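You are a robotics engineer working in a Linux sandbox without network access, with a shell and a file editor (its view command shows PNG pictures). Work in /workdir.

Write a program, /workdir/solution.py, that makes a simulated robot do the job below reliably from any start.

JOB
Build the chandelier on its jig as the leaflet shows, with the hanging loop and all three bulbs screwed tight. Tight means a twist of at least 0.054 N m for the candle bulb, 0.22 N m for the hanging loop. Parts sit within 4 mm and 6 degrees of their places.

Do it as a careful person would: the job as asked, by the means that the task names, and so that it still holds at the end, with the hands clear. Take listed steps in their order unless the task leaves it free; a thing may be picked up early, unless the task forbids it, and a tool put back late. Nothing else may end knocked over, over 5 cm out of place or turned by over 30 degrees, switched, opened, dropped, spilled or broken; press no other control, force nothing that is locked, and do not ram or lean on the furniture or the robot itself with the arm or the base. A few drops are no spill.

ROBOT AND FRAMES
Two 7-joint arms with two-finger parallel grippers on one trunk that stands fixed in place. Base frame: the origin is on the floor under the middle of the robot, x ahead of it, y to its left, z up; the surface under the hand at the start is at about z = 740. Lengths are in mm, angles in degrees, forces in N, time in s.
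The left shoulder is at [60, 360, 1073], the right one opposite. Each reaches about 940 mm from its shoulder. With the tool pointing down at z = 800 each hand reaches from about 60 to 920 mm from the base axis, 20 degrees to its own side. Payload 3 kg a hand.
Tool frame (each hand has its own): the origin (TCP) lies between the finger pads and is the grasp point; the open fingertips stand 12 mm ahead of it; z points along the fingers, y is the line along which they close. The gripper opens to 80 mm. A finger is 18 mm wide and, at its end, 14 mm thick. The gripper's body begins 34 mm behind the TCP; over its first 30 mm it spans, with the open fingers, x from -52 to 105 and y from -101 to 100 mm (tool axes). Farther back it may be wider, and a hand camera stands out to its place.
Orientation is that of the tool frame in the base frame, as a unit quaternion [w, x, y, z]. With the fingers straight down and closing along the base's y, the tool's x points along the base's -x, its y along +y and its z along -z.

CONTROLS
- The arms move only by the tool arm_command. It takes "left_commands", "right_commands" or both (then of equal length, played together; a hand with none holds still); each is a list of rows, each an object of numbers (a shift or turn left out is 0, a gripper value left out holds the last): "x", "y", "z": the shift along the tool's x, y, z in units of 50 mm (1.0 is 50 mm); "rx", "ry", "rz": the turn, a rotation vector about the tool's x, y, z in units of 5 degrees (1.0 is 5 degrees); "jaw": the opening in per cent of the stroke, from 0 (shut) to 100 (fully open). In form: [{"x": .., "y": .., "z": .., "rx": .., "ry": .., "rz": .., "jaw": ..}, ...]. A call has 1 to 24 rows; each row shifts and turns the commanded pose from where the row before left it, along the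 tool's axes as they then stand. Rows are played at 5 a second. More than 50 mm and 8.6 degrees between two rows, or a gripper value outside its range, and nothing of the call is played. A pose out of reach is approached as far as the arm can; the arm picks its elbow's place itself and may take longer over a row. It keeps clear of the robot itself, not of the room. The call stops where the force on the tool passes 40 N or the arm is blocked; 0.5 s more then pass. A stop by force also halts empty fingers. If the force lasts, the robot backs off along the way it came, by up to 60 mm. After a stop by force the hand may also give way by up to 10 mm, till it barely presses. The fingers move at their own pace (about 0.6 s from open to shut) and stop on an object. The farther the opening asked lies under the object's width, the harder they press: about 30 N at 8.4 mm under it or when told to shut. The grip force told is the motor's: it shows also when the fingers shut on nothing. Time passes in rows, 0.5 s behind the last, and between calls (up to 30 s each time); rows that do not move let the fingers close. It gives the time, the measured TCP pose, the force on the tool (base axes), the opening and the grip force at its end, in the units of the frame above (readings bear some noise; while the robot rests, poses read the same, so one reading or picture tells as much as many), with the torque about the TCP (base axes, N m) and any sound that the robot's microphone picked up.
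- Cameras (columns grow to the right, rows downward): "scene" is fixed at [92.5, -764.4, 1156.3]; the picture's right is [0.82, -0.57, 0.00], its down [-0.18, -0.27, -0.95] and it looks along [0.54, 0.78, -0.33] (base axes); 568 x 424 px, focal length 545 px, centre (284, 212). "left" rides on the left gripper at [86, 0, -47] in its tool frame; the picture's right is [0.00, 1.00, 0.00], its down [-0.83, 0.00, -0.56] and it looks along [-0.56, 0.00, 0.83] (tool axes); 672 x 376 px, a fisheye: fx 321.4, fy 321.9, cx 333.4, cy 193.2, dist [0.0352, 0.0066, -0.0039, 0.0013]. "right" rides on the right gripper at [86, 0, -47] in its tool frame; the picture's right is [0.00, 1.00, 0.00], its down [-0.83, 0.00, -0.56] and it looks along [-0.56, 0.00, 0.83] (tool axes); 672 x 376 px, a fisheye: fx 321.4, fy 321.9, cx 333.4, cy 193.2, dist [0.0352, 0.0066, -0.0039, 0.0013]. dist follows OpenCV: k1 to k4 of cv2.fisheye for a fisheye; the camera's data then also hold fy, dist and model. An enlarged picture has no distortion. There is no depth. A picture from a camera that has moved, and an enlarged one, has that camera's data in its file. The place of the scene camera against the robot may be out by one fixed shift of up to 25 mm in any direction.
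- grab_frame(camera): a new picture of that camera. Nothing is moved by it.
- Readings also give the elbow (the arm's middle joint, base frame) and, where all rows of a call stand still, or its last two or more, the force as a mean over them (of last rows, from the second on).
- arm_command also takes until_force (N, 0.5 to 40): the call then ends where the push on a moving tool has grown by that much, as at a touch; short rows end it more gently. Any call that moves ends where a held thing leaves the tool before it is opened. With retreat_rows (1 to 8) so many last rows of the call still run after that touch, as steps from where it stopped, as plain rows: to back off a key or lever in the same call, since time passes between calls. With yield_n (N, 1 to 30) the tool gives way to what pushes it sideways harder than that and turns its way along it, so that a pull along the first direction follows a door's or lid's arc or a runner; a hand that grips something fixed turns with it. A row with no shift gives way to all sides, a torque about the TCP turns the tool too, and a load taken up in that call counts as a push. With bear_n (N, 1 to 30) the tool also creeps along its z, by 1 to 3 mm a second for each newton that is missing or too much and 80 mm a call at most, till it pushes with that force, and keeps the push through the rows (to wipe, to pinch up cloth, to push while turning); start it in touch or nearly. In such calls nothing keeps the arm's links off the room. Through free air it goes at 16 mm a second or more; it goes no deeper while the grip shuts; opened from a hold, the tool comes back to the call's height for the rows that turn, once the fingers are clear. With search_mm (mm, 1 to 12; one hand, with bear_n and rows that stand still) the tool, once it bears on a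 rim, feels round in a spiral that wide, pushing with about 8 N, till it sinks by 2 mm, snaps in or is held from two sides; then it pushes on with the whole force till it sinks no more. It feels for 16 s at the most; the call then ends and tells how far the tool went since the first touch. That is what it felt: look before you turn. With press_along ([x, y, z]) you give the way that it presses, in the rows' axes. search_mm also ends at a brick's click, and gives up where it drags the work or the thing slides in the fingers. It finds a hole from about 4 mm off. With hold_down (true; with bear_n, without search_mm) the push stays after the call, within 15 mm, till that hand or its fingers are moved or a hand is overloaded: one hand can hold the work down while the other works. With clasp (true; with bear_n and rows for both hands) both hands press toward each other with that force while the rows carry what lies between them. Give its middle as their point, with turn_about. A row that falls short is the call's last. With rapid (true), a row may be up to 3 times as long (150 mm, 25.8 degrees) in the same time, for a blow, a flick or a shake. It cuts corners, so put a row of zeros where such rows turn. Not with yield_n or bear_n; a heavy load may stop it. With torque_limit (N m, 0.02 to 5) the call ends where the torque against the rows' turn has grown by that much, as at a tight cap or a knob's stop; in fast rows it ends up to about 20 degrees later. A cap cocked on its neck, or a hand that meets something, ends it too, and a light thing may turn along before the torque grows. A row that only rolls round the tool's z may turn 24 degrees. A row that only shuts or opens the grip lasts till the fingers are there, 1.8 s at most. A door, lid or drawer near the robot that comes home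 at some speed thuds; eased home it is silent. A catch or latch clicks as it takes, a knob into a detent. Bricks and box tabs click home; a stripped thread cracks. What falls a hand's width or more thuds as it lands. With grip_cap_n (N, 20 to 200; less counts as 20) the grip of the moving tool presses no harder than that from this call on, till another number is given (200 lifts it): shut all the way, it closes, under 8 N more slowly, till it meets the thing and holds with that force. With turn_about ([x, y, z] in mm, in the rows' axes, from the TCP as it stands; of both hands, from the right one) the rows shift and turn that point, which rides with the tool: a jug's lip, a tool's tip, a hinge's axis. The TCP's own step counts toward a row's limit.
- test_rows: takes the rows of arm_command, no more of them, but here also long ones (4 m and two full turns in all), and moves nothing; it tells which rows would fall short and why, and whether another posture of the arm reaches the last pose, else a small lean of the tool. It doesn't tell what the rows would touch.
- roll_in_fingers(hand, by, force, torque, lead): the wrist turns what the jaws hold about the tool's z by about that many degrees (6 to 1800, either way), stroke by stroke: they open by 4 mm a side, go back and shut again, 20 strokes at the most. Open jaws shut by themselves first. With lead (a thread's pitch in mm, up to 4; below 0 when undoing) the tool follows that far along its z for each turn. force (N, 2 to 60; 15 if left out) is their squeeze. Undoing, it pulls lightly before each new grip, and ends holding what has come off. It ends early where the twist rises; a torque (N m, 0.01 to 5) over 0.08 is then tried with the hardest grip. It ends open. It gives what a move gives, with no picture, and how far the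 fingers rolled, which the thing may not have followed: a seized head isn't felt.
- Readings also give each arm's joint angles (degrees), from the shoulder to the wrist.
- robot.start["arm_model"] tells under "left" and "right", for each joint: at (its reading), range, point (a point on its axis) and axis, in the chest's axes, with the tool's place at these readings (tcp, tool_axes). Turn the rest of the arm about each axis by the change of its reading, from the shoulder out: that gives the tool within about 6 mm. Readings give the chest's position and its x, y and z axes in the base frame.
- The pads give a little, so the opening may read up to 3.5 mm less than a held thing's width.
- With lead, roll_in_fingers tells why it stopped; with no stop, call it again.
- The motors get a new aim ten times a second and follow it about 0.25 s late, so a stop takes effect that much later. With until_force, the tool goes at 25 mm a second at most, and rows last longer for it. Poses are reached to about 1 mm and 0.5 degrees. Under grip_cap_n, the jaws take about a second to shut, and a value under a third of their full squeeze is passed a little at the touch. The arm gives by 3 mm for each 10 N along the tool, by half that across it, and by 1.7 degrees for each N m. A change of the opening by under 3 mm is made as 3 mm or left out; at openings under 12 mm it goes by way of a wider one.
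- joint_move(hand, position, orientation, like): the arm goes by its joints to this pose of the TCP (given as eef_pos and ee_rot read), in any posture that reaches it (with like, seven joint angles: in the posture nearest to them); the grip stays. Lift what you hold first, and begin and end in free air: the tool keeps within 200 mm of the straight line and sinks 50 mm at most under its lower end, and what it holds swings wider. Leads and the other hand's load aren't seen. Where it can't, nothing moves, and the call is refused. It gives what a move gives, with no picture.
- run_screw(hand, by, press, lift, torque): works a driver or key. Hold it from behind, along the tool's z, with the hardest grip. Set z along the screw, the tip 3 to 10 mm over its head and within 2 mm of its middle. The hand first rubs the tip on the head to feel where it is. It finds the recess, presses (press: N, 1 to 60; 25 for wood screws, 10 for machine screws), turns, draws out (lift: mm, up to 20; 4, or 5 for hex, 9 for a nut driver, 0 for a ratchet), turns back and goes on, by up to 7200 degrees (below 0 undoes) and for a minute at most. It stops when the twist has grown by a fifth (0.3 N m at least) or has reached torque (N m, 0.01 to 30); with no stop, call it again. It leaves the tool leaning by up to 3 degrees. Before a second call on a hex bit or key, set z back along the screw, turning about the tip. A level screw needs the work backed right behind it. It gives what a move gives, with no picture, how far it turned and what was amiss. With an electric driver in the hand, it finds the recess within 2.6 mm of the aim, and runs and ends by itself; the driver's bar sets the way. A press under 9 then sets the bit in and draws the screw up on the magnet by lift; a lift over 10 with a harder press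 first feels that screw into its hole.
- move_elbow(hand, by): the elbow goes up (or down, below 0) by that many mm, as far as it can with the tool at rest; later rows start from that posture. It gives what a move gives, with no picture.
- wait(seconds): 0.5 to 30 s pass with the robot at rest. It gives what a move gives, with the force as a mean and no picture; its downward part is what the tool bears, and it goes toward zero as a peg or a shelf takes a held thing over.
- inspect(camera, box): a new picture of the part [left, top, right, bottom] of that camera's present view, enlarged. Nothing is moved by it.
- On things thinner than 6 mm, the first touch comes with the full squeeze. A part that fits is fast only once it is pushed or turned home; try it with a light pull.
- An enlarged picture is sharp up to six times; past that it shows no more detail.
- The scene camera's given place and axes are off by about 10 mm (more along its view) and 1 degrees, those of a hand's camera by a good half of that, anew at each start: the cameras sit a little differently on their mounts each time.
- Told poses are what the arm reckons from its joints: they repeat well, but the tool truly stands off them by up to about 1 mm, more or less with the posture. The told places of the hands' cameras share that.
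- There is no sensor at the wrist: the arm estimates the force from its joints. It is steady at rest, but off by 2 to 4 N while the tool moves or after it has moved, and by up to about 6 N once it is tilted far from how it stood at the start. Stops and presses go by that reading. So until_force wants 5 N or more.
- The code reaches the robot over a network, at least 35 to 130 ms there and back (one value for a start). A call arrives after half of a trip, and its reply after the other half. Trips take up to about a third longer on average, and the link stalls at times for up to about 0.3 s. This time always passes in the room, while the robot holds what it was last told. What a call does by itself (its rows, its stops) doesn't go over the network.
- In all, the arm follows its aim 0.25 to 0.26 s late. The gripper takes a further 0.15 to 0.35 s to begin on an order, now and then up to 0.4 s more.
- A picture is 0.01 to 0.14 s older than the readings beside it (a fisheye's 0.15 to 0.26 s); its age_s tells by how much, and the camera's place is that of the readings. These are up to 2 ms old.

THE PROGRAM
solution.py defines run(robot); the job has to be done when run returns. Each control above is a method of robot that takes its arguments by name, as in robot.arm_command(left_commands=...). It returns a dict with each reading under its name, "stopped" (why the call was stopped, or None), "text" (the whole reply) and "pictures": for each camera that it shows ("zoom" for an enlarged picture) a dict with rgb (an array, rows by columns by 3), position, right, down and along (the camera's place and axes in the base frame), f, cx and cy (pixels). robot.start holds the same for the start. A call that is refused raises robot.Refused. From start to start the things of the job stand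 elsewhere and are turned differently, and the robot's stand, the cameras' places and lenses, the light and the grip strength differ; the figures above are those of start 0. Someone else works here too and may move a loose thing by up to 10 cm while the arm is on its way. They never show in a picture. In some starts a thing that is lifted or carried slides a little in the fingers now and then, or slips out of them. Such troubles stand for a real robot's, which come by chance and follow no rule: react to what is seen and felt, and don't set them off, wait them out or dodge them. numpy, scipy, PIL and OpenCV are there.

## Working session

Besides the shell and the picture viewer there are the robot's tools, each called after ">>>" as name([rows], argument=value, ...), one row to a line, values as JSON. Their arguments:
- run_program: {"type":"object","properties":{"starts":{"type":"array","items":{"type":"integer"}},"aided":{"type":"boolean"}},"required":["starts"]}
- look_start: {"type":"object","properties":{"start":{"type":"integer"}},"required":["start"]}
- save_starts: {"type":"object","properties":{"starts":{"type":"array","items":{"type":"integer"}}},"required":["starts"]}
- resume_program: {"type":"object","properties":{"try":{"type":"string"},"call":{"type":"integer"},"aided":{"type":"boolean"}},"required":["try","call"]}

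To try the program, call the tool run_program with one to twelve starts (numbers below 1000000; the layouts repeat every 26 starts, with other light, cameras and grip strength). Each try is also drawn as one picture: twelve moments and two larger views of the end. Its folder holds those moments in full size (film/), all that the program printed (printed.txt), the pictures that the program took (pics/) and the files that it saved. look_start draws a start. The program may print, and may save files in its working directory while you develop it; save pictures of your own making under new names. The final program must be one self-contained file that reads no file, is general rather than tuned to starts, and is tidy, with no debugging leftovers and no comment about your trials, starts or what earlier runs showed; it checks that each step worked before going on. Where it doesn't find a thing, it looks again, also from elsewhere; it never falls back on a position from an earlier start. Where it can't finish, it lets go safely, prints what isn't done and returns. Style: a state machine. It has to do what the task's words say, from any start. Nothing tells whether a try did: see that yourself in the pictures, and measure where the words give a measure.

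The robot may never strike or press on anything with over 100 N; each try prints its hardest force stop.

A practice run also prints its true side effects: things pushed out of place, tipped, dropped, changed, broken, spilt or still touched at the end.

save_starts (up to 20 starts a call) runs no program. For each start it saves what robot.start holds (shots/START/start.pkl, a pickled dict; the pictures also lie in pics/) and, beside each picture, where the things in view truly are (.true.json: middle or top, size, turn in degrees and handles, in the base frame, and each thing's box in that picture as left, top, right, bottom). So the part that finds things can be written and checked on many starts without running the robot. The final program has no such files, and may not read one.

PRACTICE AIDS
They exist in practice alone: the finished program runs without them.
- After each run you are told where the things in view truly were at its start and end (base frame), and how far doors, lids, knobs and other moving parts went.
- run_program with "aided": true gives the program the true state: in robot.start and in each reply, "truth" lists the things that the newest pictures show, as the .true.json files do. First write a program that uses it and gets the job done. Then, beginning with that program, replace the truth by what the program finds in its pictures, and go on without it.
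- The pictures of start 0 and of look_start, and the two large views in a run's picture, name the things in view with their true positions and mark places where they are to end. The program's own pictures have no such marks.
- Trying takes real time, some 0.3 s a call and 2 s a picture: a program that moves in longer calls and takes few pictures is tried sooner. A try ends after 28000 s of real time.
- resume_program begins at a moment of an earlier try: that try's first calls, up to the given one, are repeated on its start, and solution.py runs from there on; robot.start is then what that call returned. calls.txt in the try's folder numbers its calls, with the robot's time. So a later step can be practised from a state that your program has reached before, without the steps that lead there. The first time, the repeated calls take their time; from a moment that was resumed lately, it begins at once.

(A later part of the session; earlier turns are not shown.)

```bash
cd /workdir && cat src/c_vision.py
```

```text
# ---------------------------------------------------------------------------------------------
# Pictures and outline fitting
# ---------------------------------------------------------------------------------------------

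def sample(image, uv):
    """The picture's values at any array of (column, row) places."""
    flat = uv.reshape(-1, 2).astype(np.float32)
    padded = np.concatenate([flat, np.zeros((-len(flat) % 1024, 2), np.float32)])
    values = cv2.remap(image, padded.reshape(-1, 1024, 2), None, cv2.INTER_LINEAR,
                       borderMode=cv2.BORDER_REPLICATE)
    return values.reshape(-1, *image.shape[2:])[:len(flat)].reshape(uv.shape[:-1] + image.shape[2:])


# Each material's test on the logarithms of brightness, yellowness and redness.
MATERIALS = {
    "black": lambda bright, yellow, red: (bright < -0.8) & (yellow < 0.3),
    "brass": lambda bright, yellow, red: yellow > 0.36,
    "wood": lambda bright, yellow, red: (yellow > 0.14) & (red > 0.05),
    "cream": lambda bright, yellow, red: (abs(yellow - 0.13) < 0.095) & (red < 0.1) & (bright > -1),
    "white": lambda bright, yellow, red: bright > 0.05,
}


def shrunk(data, scale):
    """A picture and its camera's data at a smaller scale."""
    rgb = cv2.resize(data["rgb"], None, fx=scale, fy=scale, interpolation=cv2.INTER_AREA)
    cx, cy = ((data[key] + 0.5) * scale - 0.5 for key in ("cx", "cy"))
    return dict(data, rgb=rgb, f=data["f"] * scale, cx=cx, cy=cy)


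class Lens:
    """A pinhole or fisheye camera at a pose."""

    def __init__(self, data, pose):
        self.data, self.pose = data, pose
        self.f = data["f"]
        self.size = vec(data["rgb"].shape[1], data["rgb"].shape[0])

    def project(self, points):
        local = self.pose.inverse()(points)
        off = np.maximum(np.hypot(local[..., 0], local[..., 1]), 1e-9)
        if self.data.get("model") == "fisheye":
            angle = np.arctan2(off, local[..., 2])
            scale = angle * np.polyval([*self.data["dist"][::-1], 1], angle ** 2) / off
        else:
            scale = 1 / np.maximum(local[..., 2], 1e-3)
        focal = vec(self.f, self.data.get("fy", self.f))
        return local[..., :2] * scale[..., None] * focal + vec(self.data["cx"], self.data["cy"])

    def shows(self, uv, margin=3):
        return ((uv > margin) & (uv < self.size - 1 - margin)).all(-1)


class View(Lens):
    """A hand camera's picture, with the camera's corrected pose and the tool's pose."""

    def __init__(self, data, mount, tool, width, bias):
        axes = np.array([data["right"], data["down"], data["along"]]).T
        self.told = Pose(data["position"] - bias, Rotation.from_matrix(axes).as_matrix())
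        super().__init__(data, self.told * mount)
        self.rgb, self.tool, self.fingers = data["rgb"], tool, fingers(width)
        self.masks = {}

    @lru_cache(maxsize=16)
    def gradients(self, blur):
        """Slopes of brightness and of two colour differences, in units of a clear edge."""
        red, green, blue = np.sqrt(self.rgb.astype(np.float32) + 6).transpose(2, 0, 1)
        layers = np.dstack([(red + green + blue) / 3, 1.5 * (red + green - 2 * blue),
                            1.5 * (red - green)])
        layers = cv2.GaussianBlur(layers, (0, 0), blur)
        slopes = np.stack([cv2.Sobel(layers, cv2.CV_32F, *order, scale=1 / 8)
                           for order in ((1, 0), (0, 1))])
        noise = np.median(np.abs(slopes[:, ::4, ::4]), axis=(0, 1, 2))
        slopes /= 6 * noise + 0.03 / blur
        return slopes

    def shows_material(self, material, uv):
        """Whether a material's colour, judged against the table's, is seen near these places."""
        if material not in self.masks:
            small = cv2.resize(self.rgb, None, fx=0.25, fy=0.25, interpolation=cv2.INTER_AREA)
            small = cv2.morphologyEx(cv2.blur(small, (3, 3)), cv2.MORPH_CLOSE, np.ones((15, 15)))
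            table = cv2.resize(cv2.medianBlur(small, 25), self.rgb.shape[1::-1])
            ratio = (cv2.GaussianBlur(self.rgb, (0, 0), 1.5) + 6.0) / (table + 6.0)
            red, green, blue = np.log(ratio).transpose(2, 0, 1)
            mask = MATERIALS[material](green, green - blue, red - green).astype(np.uint8)
            self.masks[material] = cv2.dilate(cv2.erode(mask, np.ones((3, 3))), np.ones((13, 13)))
        return sample(self.masks[material], uv) > 0

    def edge_strength(self, uv, normals, blur):
        """How clearly an edge with these normals passes through these places (0 upward)."""
        across, down = (sample(slope, uv) for slope in self.gradients(blur))
        nx, ny = normals[..., :1], normals[..., 1:]
        over = np.linalg.norm(across * nx + down * ny, axis=-1)
        along = np.linalg.norm(across * ny - down * nx, axis=-1)
        return np.maximum(over - 1.5 * np.maximum(along - 0.4, 0), 0)


SIGHT_STEPS = np.r_[0:12:0.6, 12:60:1.2, 60:250:4.0]
FINGER_STEPS = np.arange(70, 135, 2.0)
Fit = namedtuple("Fit", "pose score")


def score_of(fit):
    return fit.score


def picture_normals(view, pose, points, tangents):
    ends = view.project(pose([points, points + 0.1 * tangents]))
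    return unit(ends[1] - ends[0])[:, ::-1] * (1, -1)


def visible_outline(shape, pose, view, others=(), spacing=1.0):
    """Outline points that the view shows, in the shape's frame, and their picture normals."""
    points, tangents = shape.outline(pose.inverse()(view.pose.p), spacing)
    world = pose(points)
    uv = view.project(world)
    keep = view.shows(uv, 6)
    toward = unit(view.pose.p - world)
    sight = world[:, None] + toward[:, None] * SIGHT_STEPS[:, None]
    for other, at in ((shape, pose), *others):
        offset = at(other.middle) - world
        along = np.clip((offset * toward).sum(1, keepdims=True), 0, None)
        near = keep & (np.linalg.norm(offset - along * toward, axis=1) < other.radius)
        if not other.clear and near.any():
            keep[near] = ~other.hides(at.inverse()(sight[near])).any(1)
    near_hand = view.pose.p - toward[:, None] * FINGER_STEPS[:, None]
    nearer = FINGER_STEPS < np.linalg.norm(world - view.pose.p, axis=1)[:, None] + 2
    keep &= ~(view.fingers.hides(view.tool.inverse()(near_hand)) & nearer).any(1)
    return points[keep], picture_normals(view, pose, points[keep], tangents[keep])


def best_shift(view, uv, normals, reach):
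    """The shift in the picture, up to `reach` pixels, that lays the outline on most edges."""
    step = 1.5 if reach < 14 else 3.0 if reach < 60 else 4.5
    line = np.arange(-math.ceil(reach / step), math.ceil(reach / step) + 1) * step
    shifts = np.stack(np.meshgrid(line, line), -1).reshape(-1, 2)
    shifts = shifts[np.hypot(*shifts.T) <= reach + step]
    some = slice(None, None, max(1, len(uv) // 130))
    strength = view.edge_strength(uv[some] + shifts[:, None], normals[some], step * 0.7)
    score = (strength / (strength + 1.5)).mean(1)
    return shifts[np.argmax(score * (1 - 0.15 * (np.hypot(*shifts.T) / reach) ** 2))]


def nearest_edges(view, uv, normals, reach):
    """For each outline point the distance along its normal to the best edge, and its weight."""
    blur = 1.2 if reach < 6 else 2.1
    offsets = np.arange(-reach, reach + 0.1, 0.5)
    places = uv[:, None] + normals[:, None] * offsets[:, None]
    strength = view.edge_strength(places, normals[:, None], blur)
    peak = (strength[:, 1:-1] >= strength[:, :-2]) & (strength[:, 1:-1] > strength[:, 2:])
    merit = peak * strength[:, 1:-1] / (strength[:, 1:-1] + 1.5)
    best = np.argmax(merit * np.exp(-0.7 * (offsets[1:-1] / reach) ** 2), axis=1)
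    rows = np.arange(len(uv))
    left, middle, right = (strength[rows, best + i] for i in range(3))
    between = 0.25 * (left - right) / np.minimum(left - 2 * middle + right, -1e-6)
    weight = peak[rows, best] * middle ** 2 / (middle ** 2 + 1.0)
    return offsets[best + 1] + np.clip(between, -0.5, 0.5), weight


def fit_shape(shape, views, guess, spread, frame=None, others=(), search=0.0):
    """Moves `guess` until the shape's outline lies on the edges in the views.

    `spread` holds the expected errors: shifts along and turns about the axes of `frame`.
    `search` is how far off (mm) the guess may be in the first view. The score is the share of
    the outline that found an edge.
    """
    frame = frame or Pose(guess.p)
    spread = np.maximum(np.array(spread, float), 1e-3)
    local = frame.inverse() * guess
    change = np.zeros(6)

    def pose_at(six):
        return frame * small_pose(six) * local

    def slopes(view, points):
        uv = view.project(pose_at(change)(points))
        return uv, np.stack([(view.project(pose_at(change + 0.01 * e)(points)) - uv) / 0.01
                             for e in np.eye(6)], -1)

    def solve(rows, targets, weights):
        normal = rows.T @ (rows * weights[:, None]) + np.diag(spread ** -2.0)
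        return np.linalg.solve(normal, rows.T @ (targets * weights) - change / spread ** 2)

    def outlines():
        seen = []
        for view in views:
            pixel = np.linalg.norm(view.pose.p - guess.p) / view.f
            points, normals = visible_outline(shape, pose_at(change), view, others,
                                              max(0.7, 2.5 * pixel))
            if len(points) >= 12:
                seen.append((view, points, normals, pixel))
        return seen

    if search:
        for view, points, normals, pixel in outlines()[:1]:
            uv, slope = slopes(view, points)
            shift = best_shift(view, uv, normals, search / pixel)
            change += solve(slope.mean(0), shift, np.ones(2))
    score = 0.0
    for round_, reach in enumerate((9, 7, 5, 4, 3, 3, 2.5)):
        if round_ in (0, 2, 5):
            seen = outlines()
        if not seen:
            return Fit(guess, 0.0)
        rows, gaps, weights = [], [], []
        for view, points, normals, pixel in seen:
            uv, slope = slopes(view, points)
            gap, weight = nearest_edges(view, uv, normals, reach if pixel < 0.6 else 2 + reach / 5)
            rows.append(np.einsum("nij,ni->nj", slope, normals))
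            gaps.append(gap)
            weights.append(weight)
        rows, gaps, weights = (np.concatenate(x) for x in (rows, gaps, weights))
        step = np.zeros(6)
        for _ in range(4):
            agree = 1 / (1 + ((gaps - rows @ step) / (0.35 * reach)) ** 2)
            step = solve(rows, gaps, 0.1 * weights * agree ** 2)
        change += step
        score = float(np.mean(weights * np.exp(-0.5 * ((gaps - rows @ step) / 1.3) ** 2)))
    return Fit(pose_at(change), score)


class Match:
    """The best fit so far of a thing's shape to some views, out of several guesses."""

    def __init__(self, thing, views, others, frame=None):
        self.shape, self.views, self.others, self.frame = thing.shape, views, others, frame
        self.pose, self.score, self.merit = thing.pose, 0.0, 0.0

    def attempt(self, guesses, spread, search, handicap=0.0, enough=1.0):
        """Tries the guesses until the score is enough; to count they must make up the handicap."""
        for guess in guesses:
            if self.score >= enough:
                break
            frame = self.frame or Pose(guess(self.shape.middle))
            fit = fit_shape(self.shape, self.views, guess, spread, frame, self.others, search)
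            if fit.score - handicap > self.merit:
                self.pose, self.score, self.merit = fit.pose, fit.score, fit.score - handicap
        return self


def nearest_views(views, point, count):
    """The views that show the point from nearest by; those with it near their edge come later."""
    def remoteness(view):
        return np.linalg.norm(view.pose.p - point) + 120 * (not view.shows(view.project(point), 25))

    return sorted((view for view in views if view.shows(view.project(point), -25)),
                  key=remoteness)[:count]


@lru_cache(maxsize=2000)
def rough_outline(shape, direction, spacing):
    """The outline points and tangents that are seen from about this direction."""
    eye = shape.middle + 400 * unit(direction)
    points, tangents = shape.outline(eye, spacing)
    sight = points[:, None] + unit(eye - points)[:, None] * SIGHT_STEPS[:, None]
    keep = ~shape.hides(sight).any(1)
    return points[keep], tangents[keep]


def scan(shape, rests, places, views, step):
    """For each way of resting and each place, the share of the outline that lies on edges."""
    scores = np.zeros((len(rests), len(places)))
    tiles = np.unique(places[:, :2] // 80, axis=0, return_inverse=True)[1].ravel()
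    for tile in np.unique(tiles):
        here = places[tiles == tile]
        middle = here.mean(0)
        nearest = nearest_views(views, middle, 6)
        for i, rest in enumerate(rests):
            found, sought, pose = 0.0, 20.0, rest.shifted(middle)
            for view in nearest:
                eye = pose.inverse()(view.pose.p) - shape.middle
                points, tangents = rough_outline(shape, tuple(np.round(8 * unit(eye))), 1.5 * step)
                uv = view.project(rest(points) + here[:, None])
                blur = 0.6 * max(2, round(step * view.f / np.linalg.norm(view.pose.p - middle)))
                strength = view.edge_strength(uv, picture_normals(view, pose, points, tangents), blur)
                shown = view.shows(uv, 6)
                found += (shown * strength / (strength + 1.5)).sum(1)
                sought += shown.sum(1)
                if view is not nearest[0] and (found + 5 < 0.18 * sought).all():
                    break
            scores[i, tiles == tile] = found / sought
    return scores
```

```bash
cd /workdir && cat src/d_arm.py src/e_room.py src/f_workshop.py
```

```text
# ---------------------------------------------------------------------------------------------
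# Arms
# ---------------------------------------------------------------------------------------------

UPPER_ARM, FOREARM, WRIST_OFFSET, HAND_LENGTH = 326.6, 392.8, 88.0, 207.0
FULL_SPAN, STROKE, ELBOW_ROOM = 712.0, 80.0, 100.0
ROLL_RANGE = (-203.0, 113.0)
CAMERA = Pose((86, 0, -47), rot_y(-34.15) @ rot_z(90))
PIXELS_PER_MM = 5.0

Posture = namedtuple("Posture", "elbow wrist axes span bend roll")


def stack(poses):
    return np.array([pose.p for pose in poses]), np.array([pose.R for pose in poses])


@lru_cache(maxsize=None)
def hand_surface(width):
    """Points on the gripper, in the tool's frame."""
    return np.concatenate([GRIPPER.surface(11), fingers(width).surface(5) + 2 * UP])


class Arm:
    """One arm with its gripper and its camera. Both arms share the latest readings."""

    def __init__(self, robot, name, readings):
        self.robot, self.name, self.readings = robot, name, readings
        self.side = 1 if name == "left" else -1
        chest = Pose(readings["chest position"], np.array(readings["chest axes"]).T)
        self.model = readings["arm_model"][name]
        self.shoulder = chest(self.model["point"][0])
        self.fisheye = readings["pictures"][name]
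        self.mount, self.bias = Pose(), np.zeros(3)
        self.aim = self.pose
        self.load = self.grip = self.held_width = None
        self.parked = self.calibrated = False
        self.lane = (-np.inf, np.inf)
        self.trying, self.failures = None, []

    def read(self, what):
        return np.array(self.readings[f"{self.name}_{what}"], float)

    @property
    def pose(self):
        w, x, y, z = self.read("ee_rot")
        return Pose(self.read("eef_pos") - self.bias, Rotation.from_quat([x, y, z, w]).as_matrix())

    @property
    def width(self):
        return float(self.read("grip_width"))

    def take(self, part):
        self.load, self.grip, self.held_width = part, self.pose.inverse() * part.pose, self.width

    def squeezes(self):
        return self.read("finger_force") > 5

    def holds(self):
        return self.squeezes() and self.width > max(self.held_width - 8, 0.5 * self.held_width)

    def surface(self):
        """Points on the gripper and on what it holds, in the tool's frame."""
        held = [self.grip(self.load.shape.surface(6))] if self.load else []
        return np.concatenate([hand_surface(round(self.width)), *held])

    def posture(self, places, rotations):
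        """How the arm stands, elbow up, for arrays of tool places and orientations."""
        along = rotations[:, :, 2]
        flange = places - HAND_LENGTH * along
        back = inward = across(self.shoulder - flange, along)
        for _ in range(5):
            wrist = flange + WRIST_OFFSET * back
            span = np.linalg.norm(wrist - self.shoulder, axis=1, keepdims=True)
            out = (wrist - self.shoulder) / span
            upward = across(UP, out)
            foot = (UPPER_ARM ** 2 - FOREARM ** 2 + span ** 2) / (2 * span)
            rise = np.sqrt(np.maximum(UPPER_ARM ** 2 - foot ** 2, 0))
            elbow = self.shoulder + foot * out + rise * upward
            line = unit(wrist - elbow)
            forearm = 0.978 * line - 0.21 * across(upward, line)
            steep = np.clip(8 * ((forearm * along).sum(1, keepdims=True) - 0.92), 0, None)
            back = across(steep * inward - forearm, along)
        bend = np.degrees(np.arctan2(-(forearm * back).sum(1), (forearm * along).sum(1)))
        x, y = ((back * rotations[:, :, i]).sum(1) for i in (0, 1))
        roll = wrap(self.side * np.degrees(np.arctan2(y, x)) + 45) - 45
        hinge = self.side * np.cross(back, along)
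        axes = np.stack([np.cross(hinge, forearm), hinge, forearm], 1)
        return Posture(elbow, wrist, axes, span[:, 0], bend, roll)

    def strain(self, poses):
        """For each tool pose a cost that grows toward the joints' limits.

        At their very edge it is too high to plan with, yet finite; past them it is infinite.
        """
        elbow, _, _, span, bend, roll = self.posture(*stack(poses))
        slack = np.min([(FULL_SPAN - span) / 25, (span - 230) / 60,
                        (self.lane[1] - ELBOW_ROOM - elbow[:, 1]) / 12,
                        (bend + 15) / 20, (165 - bend) / 20,
                        (roll - ROLL_RANGE[0]) / 15, (ROLL_RANGE[1] - roll) / 15], 0)
        return np.select([slack < -0.12, slack < 0], [np.inf, 1000.0],
                         3 * np.exp(-np.abs(slack)) + span / 1000)

    def is_flipped(self):
        """Whether the wrist has bent over the wrong way."""
        return abs(self.read("joint angles")[6] - self.posture(*stack([self.pose])).roll[0]) > 110

    def misgivings(self, poses):
        """For each tool pose a cost for being like those at which a step has failed."""
        places, rotations = stack(poses)
        return sum(6.0 * ((np.linalg.norm(places - failed.p, axis=1) < 25)
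                          & ((rotations * failed.R).sum((1, 2)) > 2.8)) for failed in self.failures)

    def call(self, control, **arguments):
        reply = getattr(self.robot, control)(**arguments)
        self.readings.update({key: value for key, value in reply.items() if key != "pictures"})
        return reply

    def rows(self, start, waypoints, shift=45.0, swing=8.0):
        rows = []
        for goal in waypoints:
            size = max(np.linalg.norm(goal.p - start.p) / shift,
                       np.linalg.norm(turn_of(goal.R @ start.R.T)) / swing)
            count = max(1, math.ceil(size))
            steps = [start.toward(goal, i / count) for i in range(count + 1)]
            for before, after in zip(steps, steps[1:]):
                step = before.inverse() * after
                values = (*step.p / 50, *turn_of(step.R) / 5)
                rows.append(dict(zip(("x", "y", "z", "rx", "ry", "rz"), map(float, values))))
            start = goal
        return rows

    def play(self, rows, **options):
        """Plays rows; returns why they were stopped, if they were."""
        for first in range(0, len(rows), 24):
            commands = {f"{self.name}_commands": rows[first:first + 24]}
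            stopped = self.call("arm_command", **commands, **options)["stopped"]
            if stopped:
                return stopped
        return None

    def reaches(self, waypoints):
        rows = self.rows(self.aim, waypoints, 1000.0, 40.0)
        if len(rows) > 24:
            rows = self.rows(self.aim, waypoints[::-math.ceil(len(rows) / 20)][::-1], 1000.0, 60.0)
        reply = self.robot.test_rows(**{f"{self.name}_commands": rows})
        return "fall short" not in reply["text"]

    def feel(self, *waypoints, shift=45.0, swing=8.0, **options):
        """Moves through the waypoints; returns why the move was stopped, if it was."""
        stopped = self.play(self.rows(self.aim, waypoints, shift, swing), **options)
        strayed = np.linalg.norm(self.pose.p - waypoints[-1].p) > 3
        twisted = np.linalg.norm(turn_of(self.pose.R @ waypoints[-1].R.T)) > 2
        self.aim = self.pose if stopped or strayed or twisted else waypoints[-1]
        return stopped

    def move(self, *waypoints, **options):
        """Moves through the waypoints, and makes sure that the last one is reached."""
        for way in (waypoints, waypoints[-1:]):
            stopped = self.feel(*way, **options)
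            error = np.linalg.norm(self.pose.p - way[-1].p)
            if stopped or error > 15:
                break
            if error < 6:
                return
        raise StepFailed(f"the {self.name} arm did not get through: {stopped or 'out of reach'}")

    def tool_at(self, angles):
        """The tool's pose in the chest's frame, for these joint angles."""
        model, pose = self.model, Pose()
        for angle, at, point, axis in zip(angles, model["at"], model["point"], model["axis"]):
            pose = pose * Pose().turned(turn(vec(*axis) * (angle - at)), vec(*point))
        return pose * Pose(model["tcp"], np.transpose(model["tool_axes"]))

    def move_joints(self, pose, angles):
        x, y, z, w = Rotation.from_matrix(pose.R).as_quat().tolist()
        self.call("joint_move", hand=self.name, position=(pose.p + self.bias).tolist(),
                  orientation=[w, x, y, z], like=[float(angle) for angle in angles])
        self.aim = self.pose

    def raise_elbow(self, slack):
        """Rows let the elbow drift sideways; this takes it back up while the tool stays put."""
        angles, pose = self.read("joint angles"), self.pose
        if abs(angles[2]) < slack:
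            return
        here = self.tool_at(angles).inverse()

        def gaps(trial, swivel):
            error = here * self.tool_at(trial)
            return np.r_[error.p, 5 * turn_of(error.R), trial[2] - swivel]

        for swivel in np.linspace(angles[2], 0, math.ceil(abs(angles[2]) / 20) + 1)[1:]:
            angles = least_squares(gaps, angles, args=(swivel,)).x
            self.move_joints(pose, angles)

    def settle(self, seconds=0.5):
        self.call("wait", seconds=seconds)

    def jaw(self, width, **options):
        self.play([{"jaw": float(np.clip(100 * width / STROKE, 0, 100))}], **options)

    def shut_on(self, width):
        """Shuts the fingers; tells whether they have got something of this width."""
        for _ in range(3):
            self.jaw(0)
            if self.squeezes():
                return abs(self.width + 1 - width) < 4.5
        return False

    def view(self, data):
        return View(data, self.mount, self.pose, self.width, self.bias)

    def frame(self):
        return self.view(self.call("grab_frame", camera=self.name)["pictures"][self.name])

    def zoom(self, points, margin):
        """An enlarged picture of these points and of `margin` mm around them."""
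        lens = Lens(self.fisheye, self.pose * CAMERA * self.mount)
        uv = lens.project(points)
        distance = np.linalg.norm(np.mean(points, 0) - lens.pose.p)
        border = margin * lens.f / distance
        middle = (uv.min(0) + uv.max(0)) / 2
        half = np.maximum((uv.max(0) - uv.min(0)) / 2 + border, 30)
        low, high = np.clip(middle - half, 0, lens.size - 40), np.clip(middle + half, 40, lens.size)
        box = [int(value) for value in (*low, *high)]
        data = self.call("inspect", camera=self.name, box=box)["pictures"]["zoom"]
        return self.view(shrunk(data, min(1.0, PIXELS_PER_MM * distance / data["f"])))
# ---------------------------------------------------------------------------------------------
# Keeping clear of things
# ---------------------------------------------------------------------------------------------

TIGHT = 40.0
KEYED_PARTS, TURNED_PARTS = ("hub", "arm"), ("hub", "arm", "loop")


class Thing:
    """Something on the table or in a hand, with its shape and its last known pose."""

    def __init__(self, kind, pose, shape=None):
        self.kind, self.pose = kind, pose
        self.shape = shape or SHAPES[kind]

    def surface(self, spacing):
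        return self.pose(self.shape.surface(spacing))

    def seen_at(self, pose):
        """Takes on a measured pose; how a round part is turned about its axis cannot be seen."""
        unspun = Pose(pose.p, aligning(self.pose.axis, pose.axis) @ self.pose.R)
        self.pose = pose if self.kind in TURNED_PARTS else unspun


class Relief:
    """The height of what stands over each spot of the table, widened by several margins."""
    CELL, CORNER, SIZE = 2.0, vec(0, -1000), (650, 1000)
    MARGINS, COSTS = (2.5, 5, 9, 14, 22), (np.inf, TIGHT, 5, 1.5, 0.5, 0)
    LINK = FOREARM_LINK.surface(14)[~FOREARM_LINK.hides(FOREARM_LINK.surface(14))]

    def __init__(self, table, clouds):
        self.table = table
        self.height = np.zeros(self.SIZE, np.float32)
        for cloud in clouds:
            np.maximum.at(self.height.ravel(), self.cells(cloud), cloud[:, 2])
        self.widened = {}

    def cells(self, points):
        index = [((points[..., i] - self.CORNER[i]) / self.CELL + 0.5).astype(int) for i in (0, 1)]
        return np.ravel_multi_index(index, self.SIZE, mode="clip")

    def widen(self, margin):
        if margin not in self.widened:
            line = np.arange(-int(margin / self.CELL), int(margin / self.CELL) + 1) * self.CELL
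            disc = (np.hypot(*np.meshgrid(line, line)) <= margin + 0.5).astype(np.uint8)
            self.widened[margin] = cv2.dilate(self.height, disc).ravel() + 0.6 * margin
        return self.widened[margin]

    def over(self, points, margin):
        return self.widen(margin)[self.cells(points)]

    def swept(self, arm, poses, surface):
        """The hand's points and those of wrist and forearm, for each of the tool poses."""
        places, rotations = stack(poses)
        posture = arm.posture(places, rotations)
        hand = surface @ rotations.transpose(0, 2, 1) + places[:, None]
        return np.concatenate([hand, self.LINK @ posture.axes + posture.wrist[:, None]], 1)

    def crowding(self, arm, poses, surface):
        """For each tool pose a cost that grows near things. Straight up from it is free, too."""
        costs = arm.strain(poses)
        able = np.flatnonzero(np.isfinite(costs))
        if len(able):
            points = self.swept(arm, [poses[i] for i in able], surface)
            cells, heights = self.cells(points), points[..., 2].astype(np.float32)
            free = sum((self.widen(margin)[cells] < heights).all(1) for margin in self.MARGINS)
            costs[able] += np.array(self.COSTS)[free]
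            gap = np.clip(0.15 * (np.linalg.norm(surface, axis=1) - 50), 0.5, None)
            grounded = (heights[:, :len(surface)] < self.table + gap).any(1)
            astray = ((points[..., 1] < arm.lane[0]) | (points[..., 1] > arm.lane[1])).any(1)
            costs[able[grounded | astray]] = np.inf
        return costs + arm.misgivings(poses)

    def lifts(self, arm, poses, surface, margin):
        """How far each tool pose has to rise to pass over everything."""
        points = self.swept(arm, poses, surface)
        ground = np.maximum(self.over(points, margin), self.table + margin)
        return (ground - points[..., 2]).max(1)


def lean_and_azimuth(arm, pose, roll=None):
    """Splits a tool orientation; the azimuth is the one that the wrist's last joint can take."""
    lean = aligning(-UP, pose.axis)
    azimuth = bearing((lean.T @ pose.R)[:, 0])
    roll = arm.posture(*stack([pose])).roll[0] if roll is None else roll
    near = 180 + wrap(bearing(arm.shoulder - pose.p) - 180) + arm.side * roll
    return vec(*turn_of(lean), near + wrap(azimuth - near))


def upper_hull(values):
    """The lowest line over the values that rises once and then falls."""
    return np.minimum(np.maximum.accumulate(values), np.maximum.accumulate(values[::-1])[::-1])


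def detours(arm, first, last):
    """Stations between two states of the hand (place, lean, azimuth); direct ones come first."""
    def drawn_in(state, by):
        return np.r_[state[:3] + by * heading(bearing(arm.shoulder - state[:3])), state[3:]]

    for pull in (0, 60, 140, -100):
        yield [drawn_in(first, pull), drawn_in(last, pull)]
    middle, sideways = (first + last)[:3] / 2, heading(bearing(last - first) + 90)
    for bow, turned in product((0, 150, -150), (last, first)):
        yield [np.r_[middle + bow * sideways, turned[3:]]]


def routes(arm, goal, relief):
    """Ways that rise, pass over all things and end straight above the goal; best first."""
    start, surface = arm.aim, arm.surface()
    first = np.r_[start.p, lean_and_azimuth(arm, start, arm.read("joint angles")[6])]
    last = np.r_[goal.p, lean_and_azimuth(arm, goal)]
    for margin, stations in product((22, 14, 9), detours(arm, first, last)):
        states = [first]
        for station in (*stations, last):
            step = station - states[-1]
            count = math.ceil(max(np.linalg.norm(step[:2]) / 14, np.linalg.norm(step[3:]) / 4))
            states += list(np.linspace(states[-1], station, count + 1)[1:])
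        poses = [Pose(s[:3], turn(s[3:6]) @ tool_rotation(s[6])) for s in states + [last]]
        lifts = np.maximum(relief.lifts(arm, poses, surface, margin), 0)
        heights = upper_hull(np.array([pose.p[2] for pose in poses]) + lifts)
        heights = ndimage.maximum_filter1d(heights, 3)
        poses = [Pose((*pose.p[:2], z), pose.R) for pose, z in zip(poses, heights)]
        if np.isfinite(arm.strain(poses[1:])).all():
            yield [poses[0], *poses[:-1:2], poses[-1], poses[-1]]
# ---------------------------------------------------------------------------------------------
# The workshop: what is known of the table, and safe travel over it
# ---------------------------------------------------------------------------------------------

TABLE = 740.0
UNSEEN_HEIGHT, TALLEST_PART = 275.0, 112.0
PARKING_OFFSET, WALL_OFFSET = 470.0, 635.0
EASY_ANGLES = (0, -30, 0, 125, 0, 85, 0)
FIXTURES = ("jig", "rack", "strip", "leaflet")


class Seat:
    """A part's place in the chandelier.

    `offset` is the part's pose on its host, `depth` how far it slides on to get there, and
    `thread` how far it is screwed on from there. `home` is the seat's place as long as
    nothing has shifted within its play.
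    """

    def __init__(self, kind, host, offset, depth, thread=0.0):
        self.kind, self.host, self.offset = kind, host, offset
        self.depth, self.thread = depth, thread
        self.part, self.done = None, False
        self.home = self.base.pose(offset.p)

    @property
    def base(self):
        return self.host.thing if isinstance(self.host, Seat) else self.host

    @property
    def goal(self):
        goal = self.base.pose * self.offset
        return Pose((*goal.p[:2], self.home[2]), goal.R)

    @property
    def thing(self):
        """The part that sits here, or a likeness of the one to come."""
        return self.part or Thing(self.kind, self.goal)

    def upright(self, pose):
        """The pose, set straight along the seat's axis."""
        return Pose(pose.p, aligning(pose.axis, self.goal.axis) @ pose.R)

    def bears(self, pose):
        """Whether a part in this pose is all the way down."""
        x, y, z = self.goal.inverse()(pose.p)
        return math.hypot(x, y) < 12 and -3.2 < z + self.thread < (2.5 if self.thread else 3.2)


def leaflet_steps(jig):
    """All seats in the order of the leaflet; of three alike, the farthest comes first."""
    def on_top(kind, host, height, top, thread=0.0):
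        return Seat(kind, host, Pose(UP * (height + thread)), top - height - thread, thread)

    hub = Seat("hub", jig, Pose(), NEST_TOP - HUB_FOOT)
    arms = [Seat("arm", hub, Pose((POCKET_RADIUS + ARM_SPAN) * heading(yaw) + 22.5 * UP, rot_z(yaw)), 20)
            for yaw in (0, 120, 240)]
    arms.sort(key=lambda seat: -seat.goal.p[0])
    stem = [on_top(kind, hub, height, STEM_TOP)
            for kind, height in (("cover", 72), ("column", 102), ("collar", 177))]
    loop = on_top("loop", hub, 200, STEM_TOP, 9.3)
    cups = [on_top("cup", arm, POST_SEAT, POST_TOP) for arm in arms]
    sleeves = [on_top("sleeve", arm, POST_SEAT + 4, POST_TOP) for arm in arms]
    bulbs = [on_top("bulb", arm, 99, POST_TOP, 8) for arm in arms]
    shades = [on_top("shade", cup, 3.5, 109) for cup in cups]
    return [hub, *arms, *stem, loop, *cups, *sleeves, *bulbs, *shades]


class Workshop:
    def __init__(self, robot):
        readings = dict(robot.start)
        self.arms = [Arm(robot, name, readings) for name in HANDS]
        self.things, self.seats = [], []
        self.jig = self.area = None
        self.floor = TABLE + UNSEEN_HEIGHT

    def set_jig(self, pose):
        self.jig = Thing("jig", pose)
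        self.things = [self.jig, Thing("hub", pose)]
        left, right = self.arms
        wall = max(left.shoulder[1] + 125, pose.p[1] + WALL_OFFSET)
        left.lane = (self.parking(right).p[1] + 125, wall)
        right.lane = (-np.inf, self.parking(left).p[1] - 125)

    def lay_out(self):
        """Sets what follows from the survey: the seats and the table's extent."""
        self.seats = leaflet_steps(self.jig)
        self.seats[0].part, self.seats[0].done = self.of_kind("hub")[0], True
        self.floor = TABLE + TALLEST_PART
        places = np.array([thing.pose.p[:2] for thing in self.things])
        self.area = np.c_[places.min(0) + 25, places.max(0) - 25]

    def other(self, arm):
        return self.arms[1 - self.arms.index(arm)]

    def holder(self):
        return next((arm for arm in self.arms if arm.load), None)

    def next_seat(self):
        return next((seat for seat in self.seats if not seat.done), None)

    def unseat(self, part):
        for seat in self.seats:
            if seat.part is part:
                seat.part, seat.done = None, False

    def of_kind(self, kind):
        return [thing for thing in self.things if thing.kind == kind]

    def standing(self, *without):
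        held = [arm.load for arm in self.arms]
        return [thing for thing in self.things if thing not in without and thing not in held]

    def loose(self):
        seated = [seat.part for seat in self.seats]
        return [thing for thing in self.standing(*seated) if thing.kind not in FIXTURES]

    def movable(self):
        """The loose parts, and the hub as long as it bears nothing."""
        seated = [seat.part for seat in self.seats if seat.part]
        return self.loose() + (seated if len(seated) == 1 else [])

    def around(self, thing):
        """The shapes and poses of the things that may hide this one."""
        held = [(arm.load.shape, arm.pose * arm.grip) for arm in self.arms
                if arm.load and arm.load is not thing]
        return held + [(other.shape, other.pose) for other in self.standing(thing)]

    def is_bare(self, places):
        """Whether no known thing takes up the table at these places."""
        clouds = [thing.surface(2.5) for thing in self.standing()]
        low = [cloud if thing.kind == "leaflet" else cloud[cloud[:, 2] < TABLE + 20]
               for thing, cloud in zip(self.standing(), clouds)]
        return Relief(TABLE, low).over(places, 2.5) < TABLE

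    def relief(self, *extra):
        return Relief(self.floor, [*(thing.surface(2.5) for thing in self.standing()), *extra])

    def headroom(self, arm, pose):
        """How far the hand has to stay above this pose to be well clear of all things."""
        return max(0.0, self.relief().lifts(arm, [pose], arm.surface(), 22)[0])

    def parking(self, arm):
        aside = self.jig.pose.p[1] + PARKING_OFFSET * arm.side if self.jig else 300 * arm.side
        return Pose((400, aside, TABLE + 340), tool_rotation(180))

    def park(self, arm):
        if not arm.parked:
            self.fly(arm, self.parking(arm))
            arm.parked = True

    def set_opening(self, arm, width):
        """Lifts the empty hand clear of all things, and sets its fingers there."""
        self.park(self.other(arm))
        if headroom := self.headroom(arm, arm.aim):
            arm.move(arm.aim.shifted(UP * headroom))
        arm.jaw(width)

    def travel(self, arm, goal):
        """Takes the hand over all things to the goal, with the other hand out of the way."""
        self.park(self.other(arm))
        self.fly(arm, goal)

    def way_to(self, arm, goal):
        other = self.other(arm)
        ways = routes(arm, goal, self.relief(other.pose(other.surface())))
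        return next((way for way in islice(ways, 8) if arm.reaches([*way, goal])), None)

    def unwind(self, arm):
        """Takes an arm that is cramped straight up, and from there to an easy posture."""
        rest = Pose((420, 300 * arm.side, TABLE + 480), tool_rotation(180))
        tops = (arm.aim.shifted(UP * rise) for rise in np.arange(rest.p[2] - arm.aim.p[2], 0, -40))
        if top := next((top for top in tops if arm.reaches([top])), None):
            arm.move(top)
        if arm.aim.p[2] > TABLE + UNSEEN_HEIGHT:
            arm.move_joints(rest, EASY_ANGLES)

    def fly(self, arm, goal):
        way = None if arm.is_flipped() else self.way_to(arm, goal)
        if way is None and not arm.parked:
            self.unwind(arm)
            way = self.way_to(arm, goal)
        if way is None:
            raise StepFailed(f"no way for the {arm.name} arm")
        arm.parked = False
        leaning = angle_between(arm.aim.axis, goal.axis) > 25
        for leg in np.array_split(way, math.ceil(len(way) / (8 if leaning else 14))):
            arm.move(*leg)
            cornered = arm.read("elbow")[1] > arm.lane[1] - ELBOW_ROOM
            arm.raise_elbow(4 if cornered or leg[-1] is way[-1] else 20)
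            if arm.is_flipped():
                arm.failures.append(goal)
                raise StepFailed(f"the {arm.name} wrist has flipped over")
        near = goal.shifted(UP * min(70, way[-1].p[2] - goal.p[2]))
        arm.move(near, *(near.toward(goal, share) for share in (0.4, 0.7, 0.9, 1, 1)))
```

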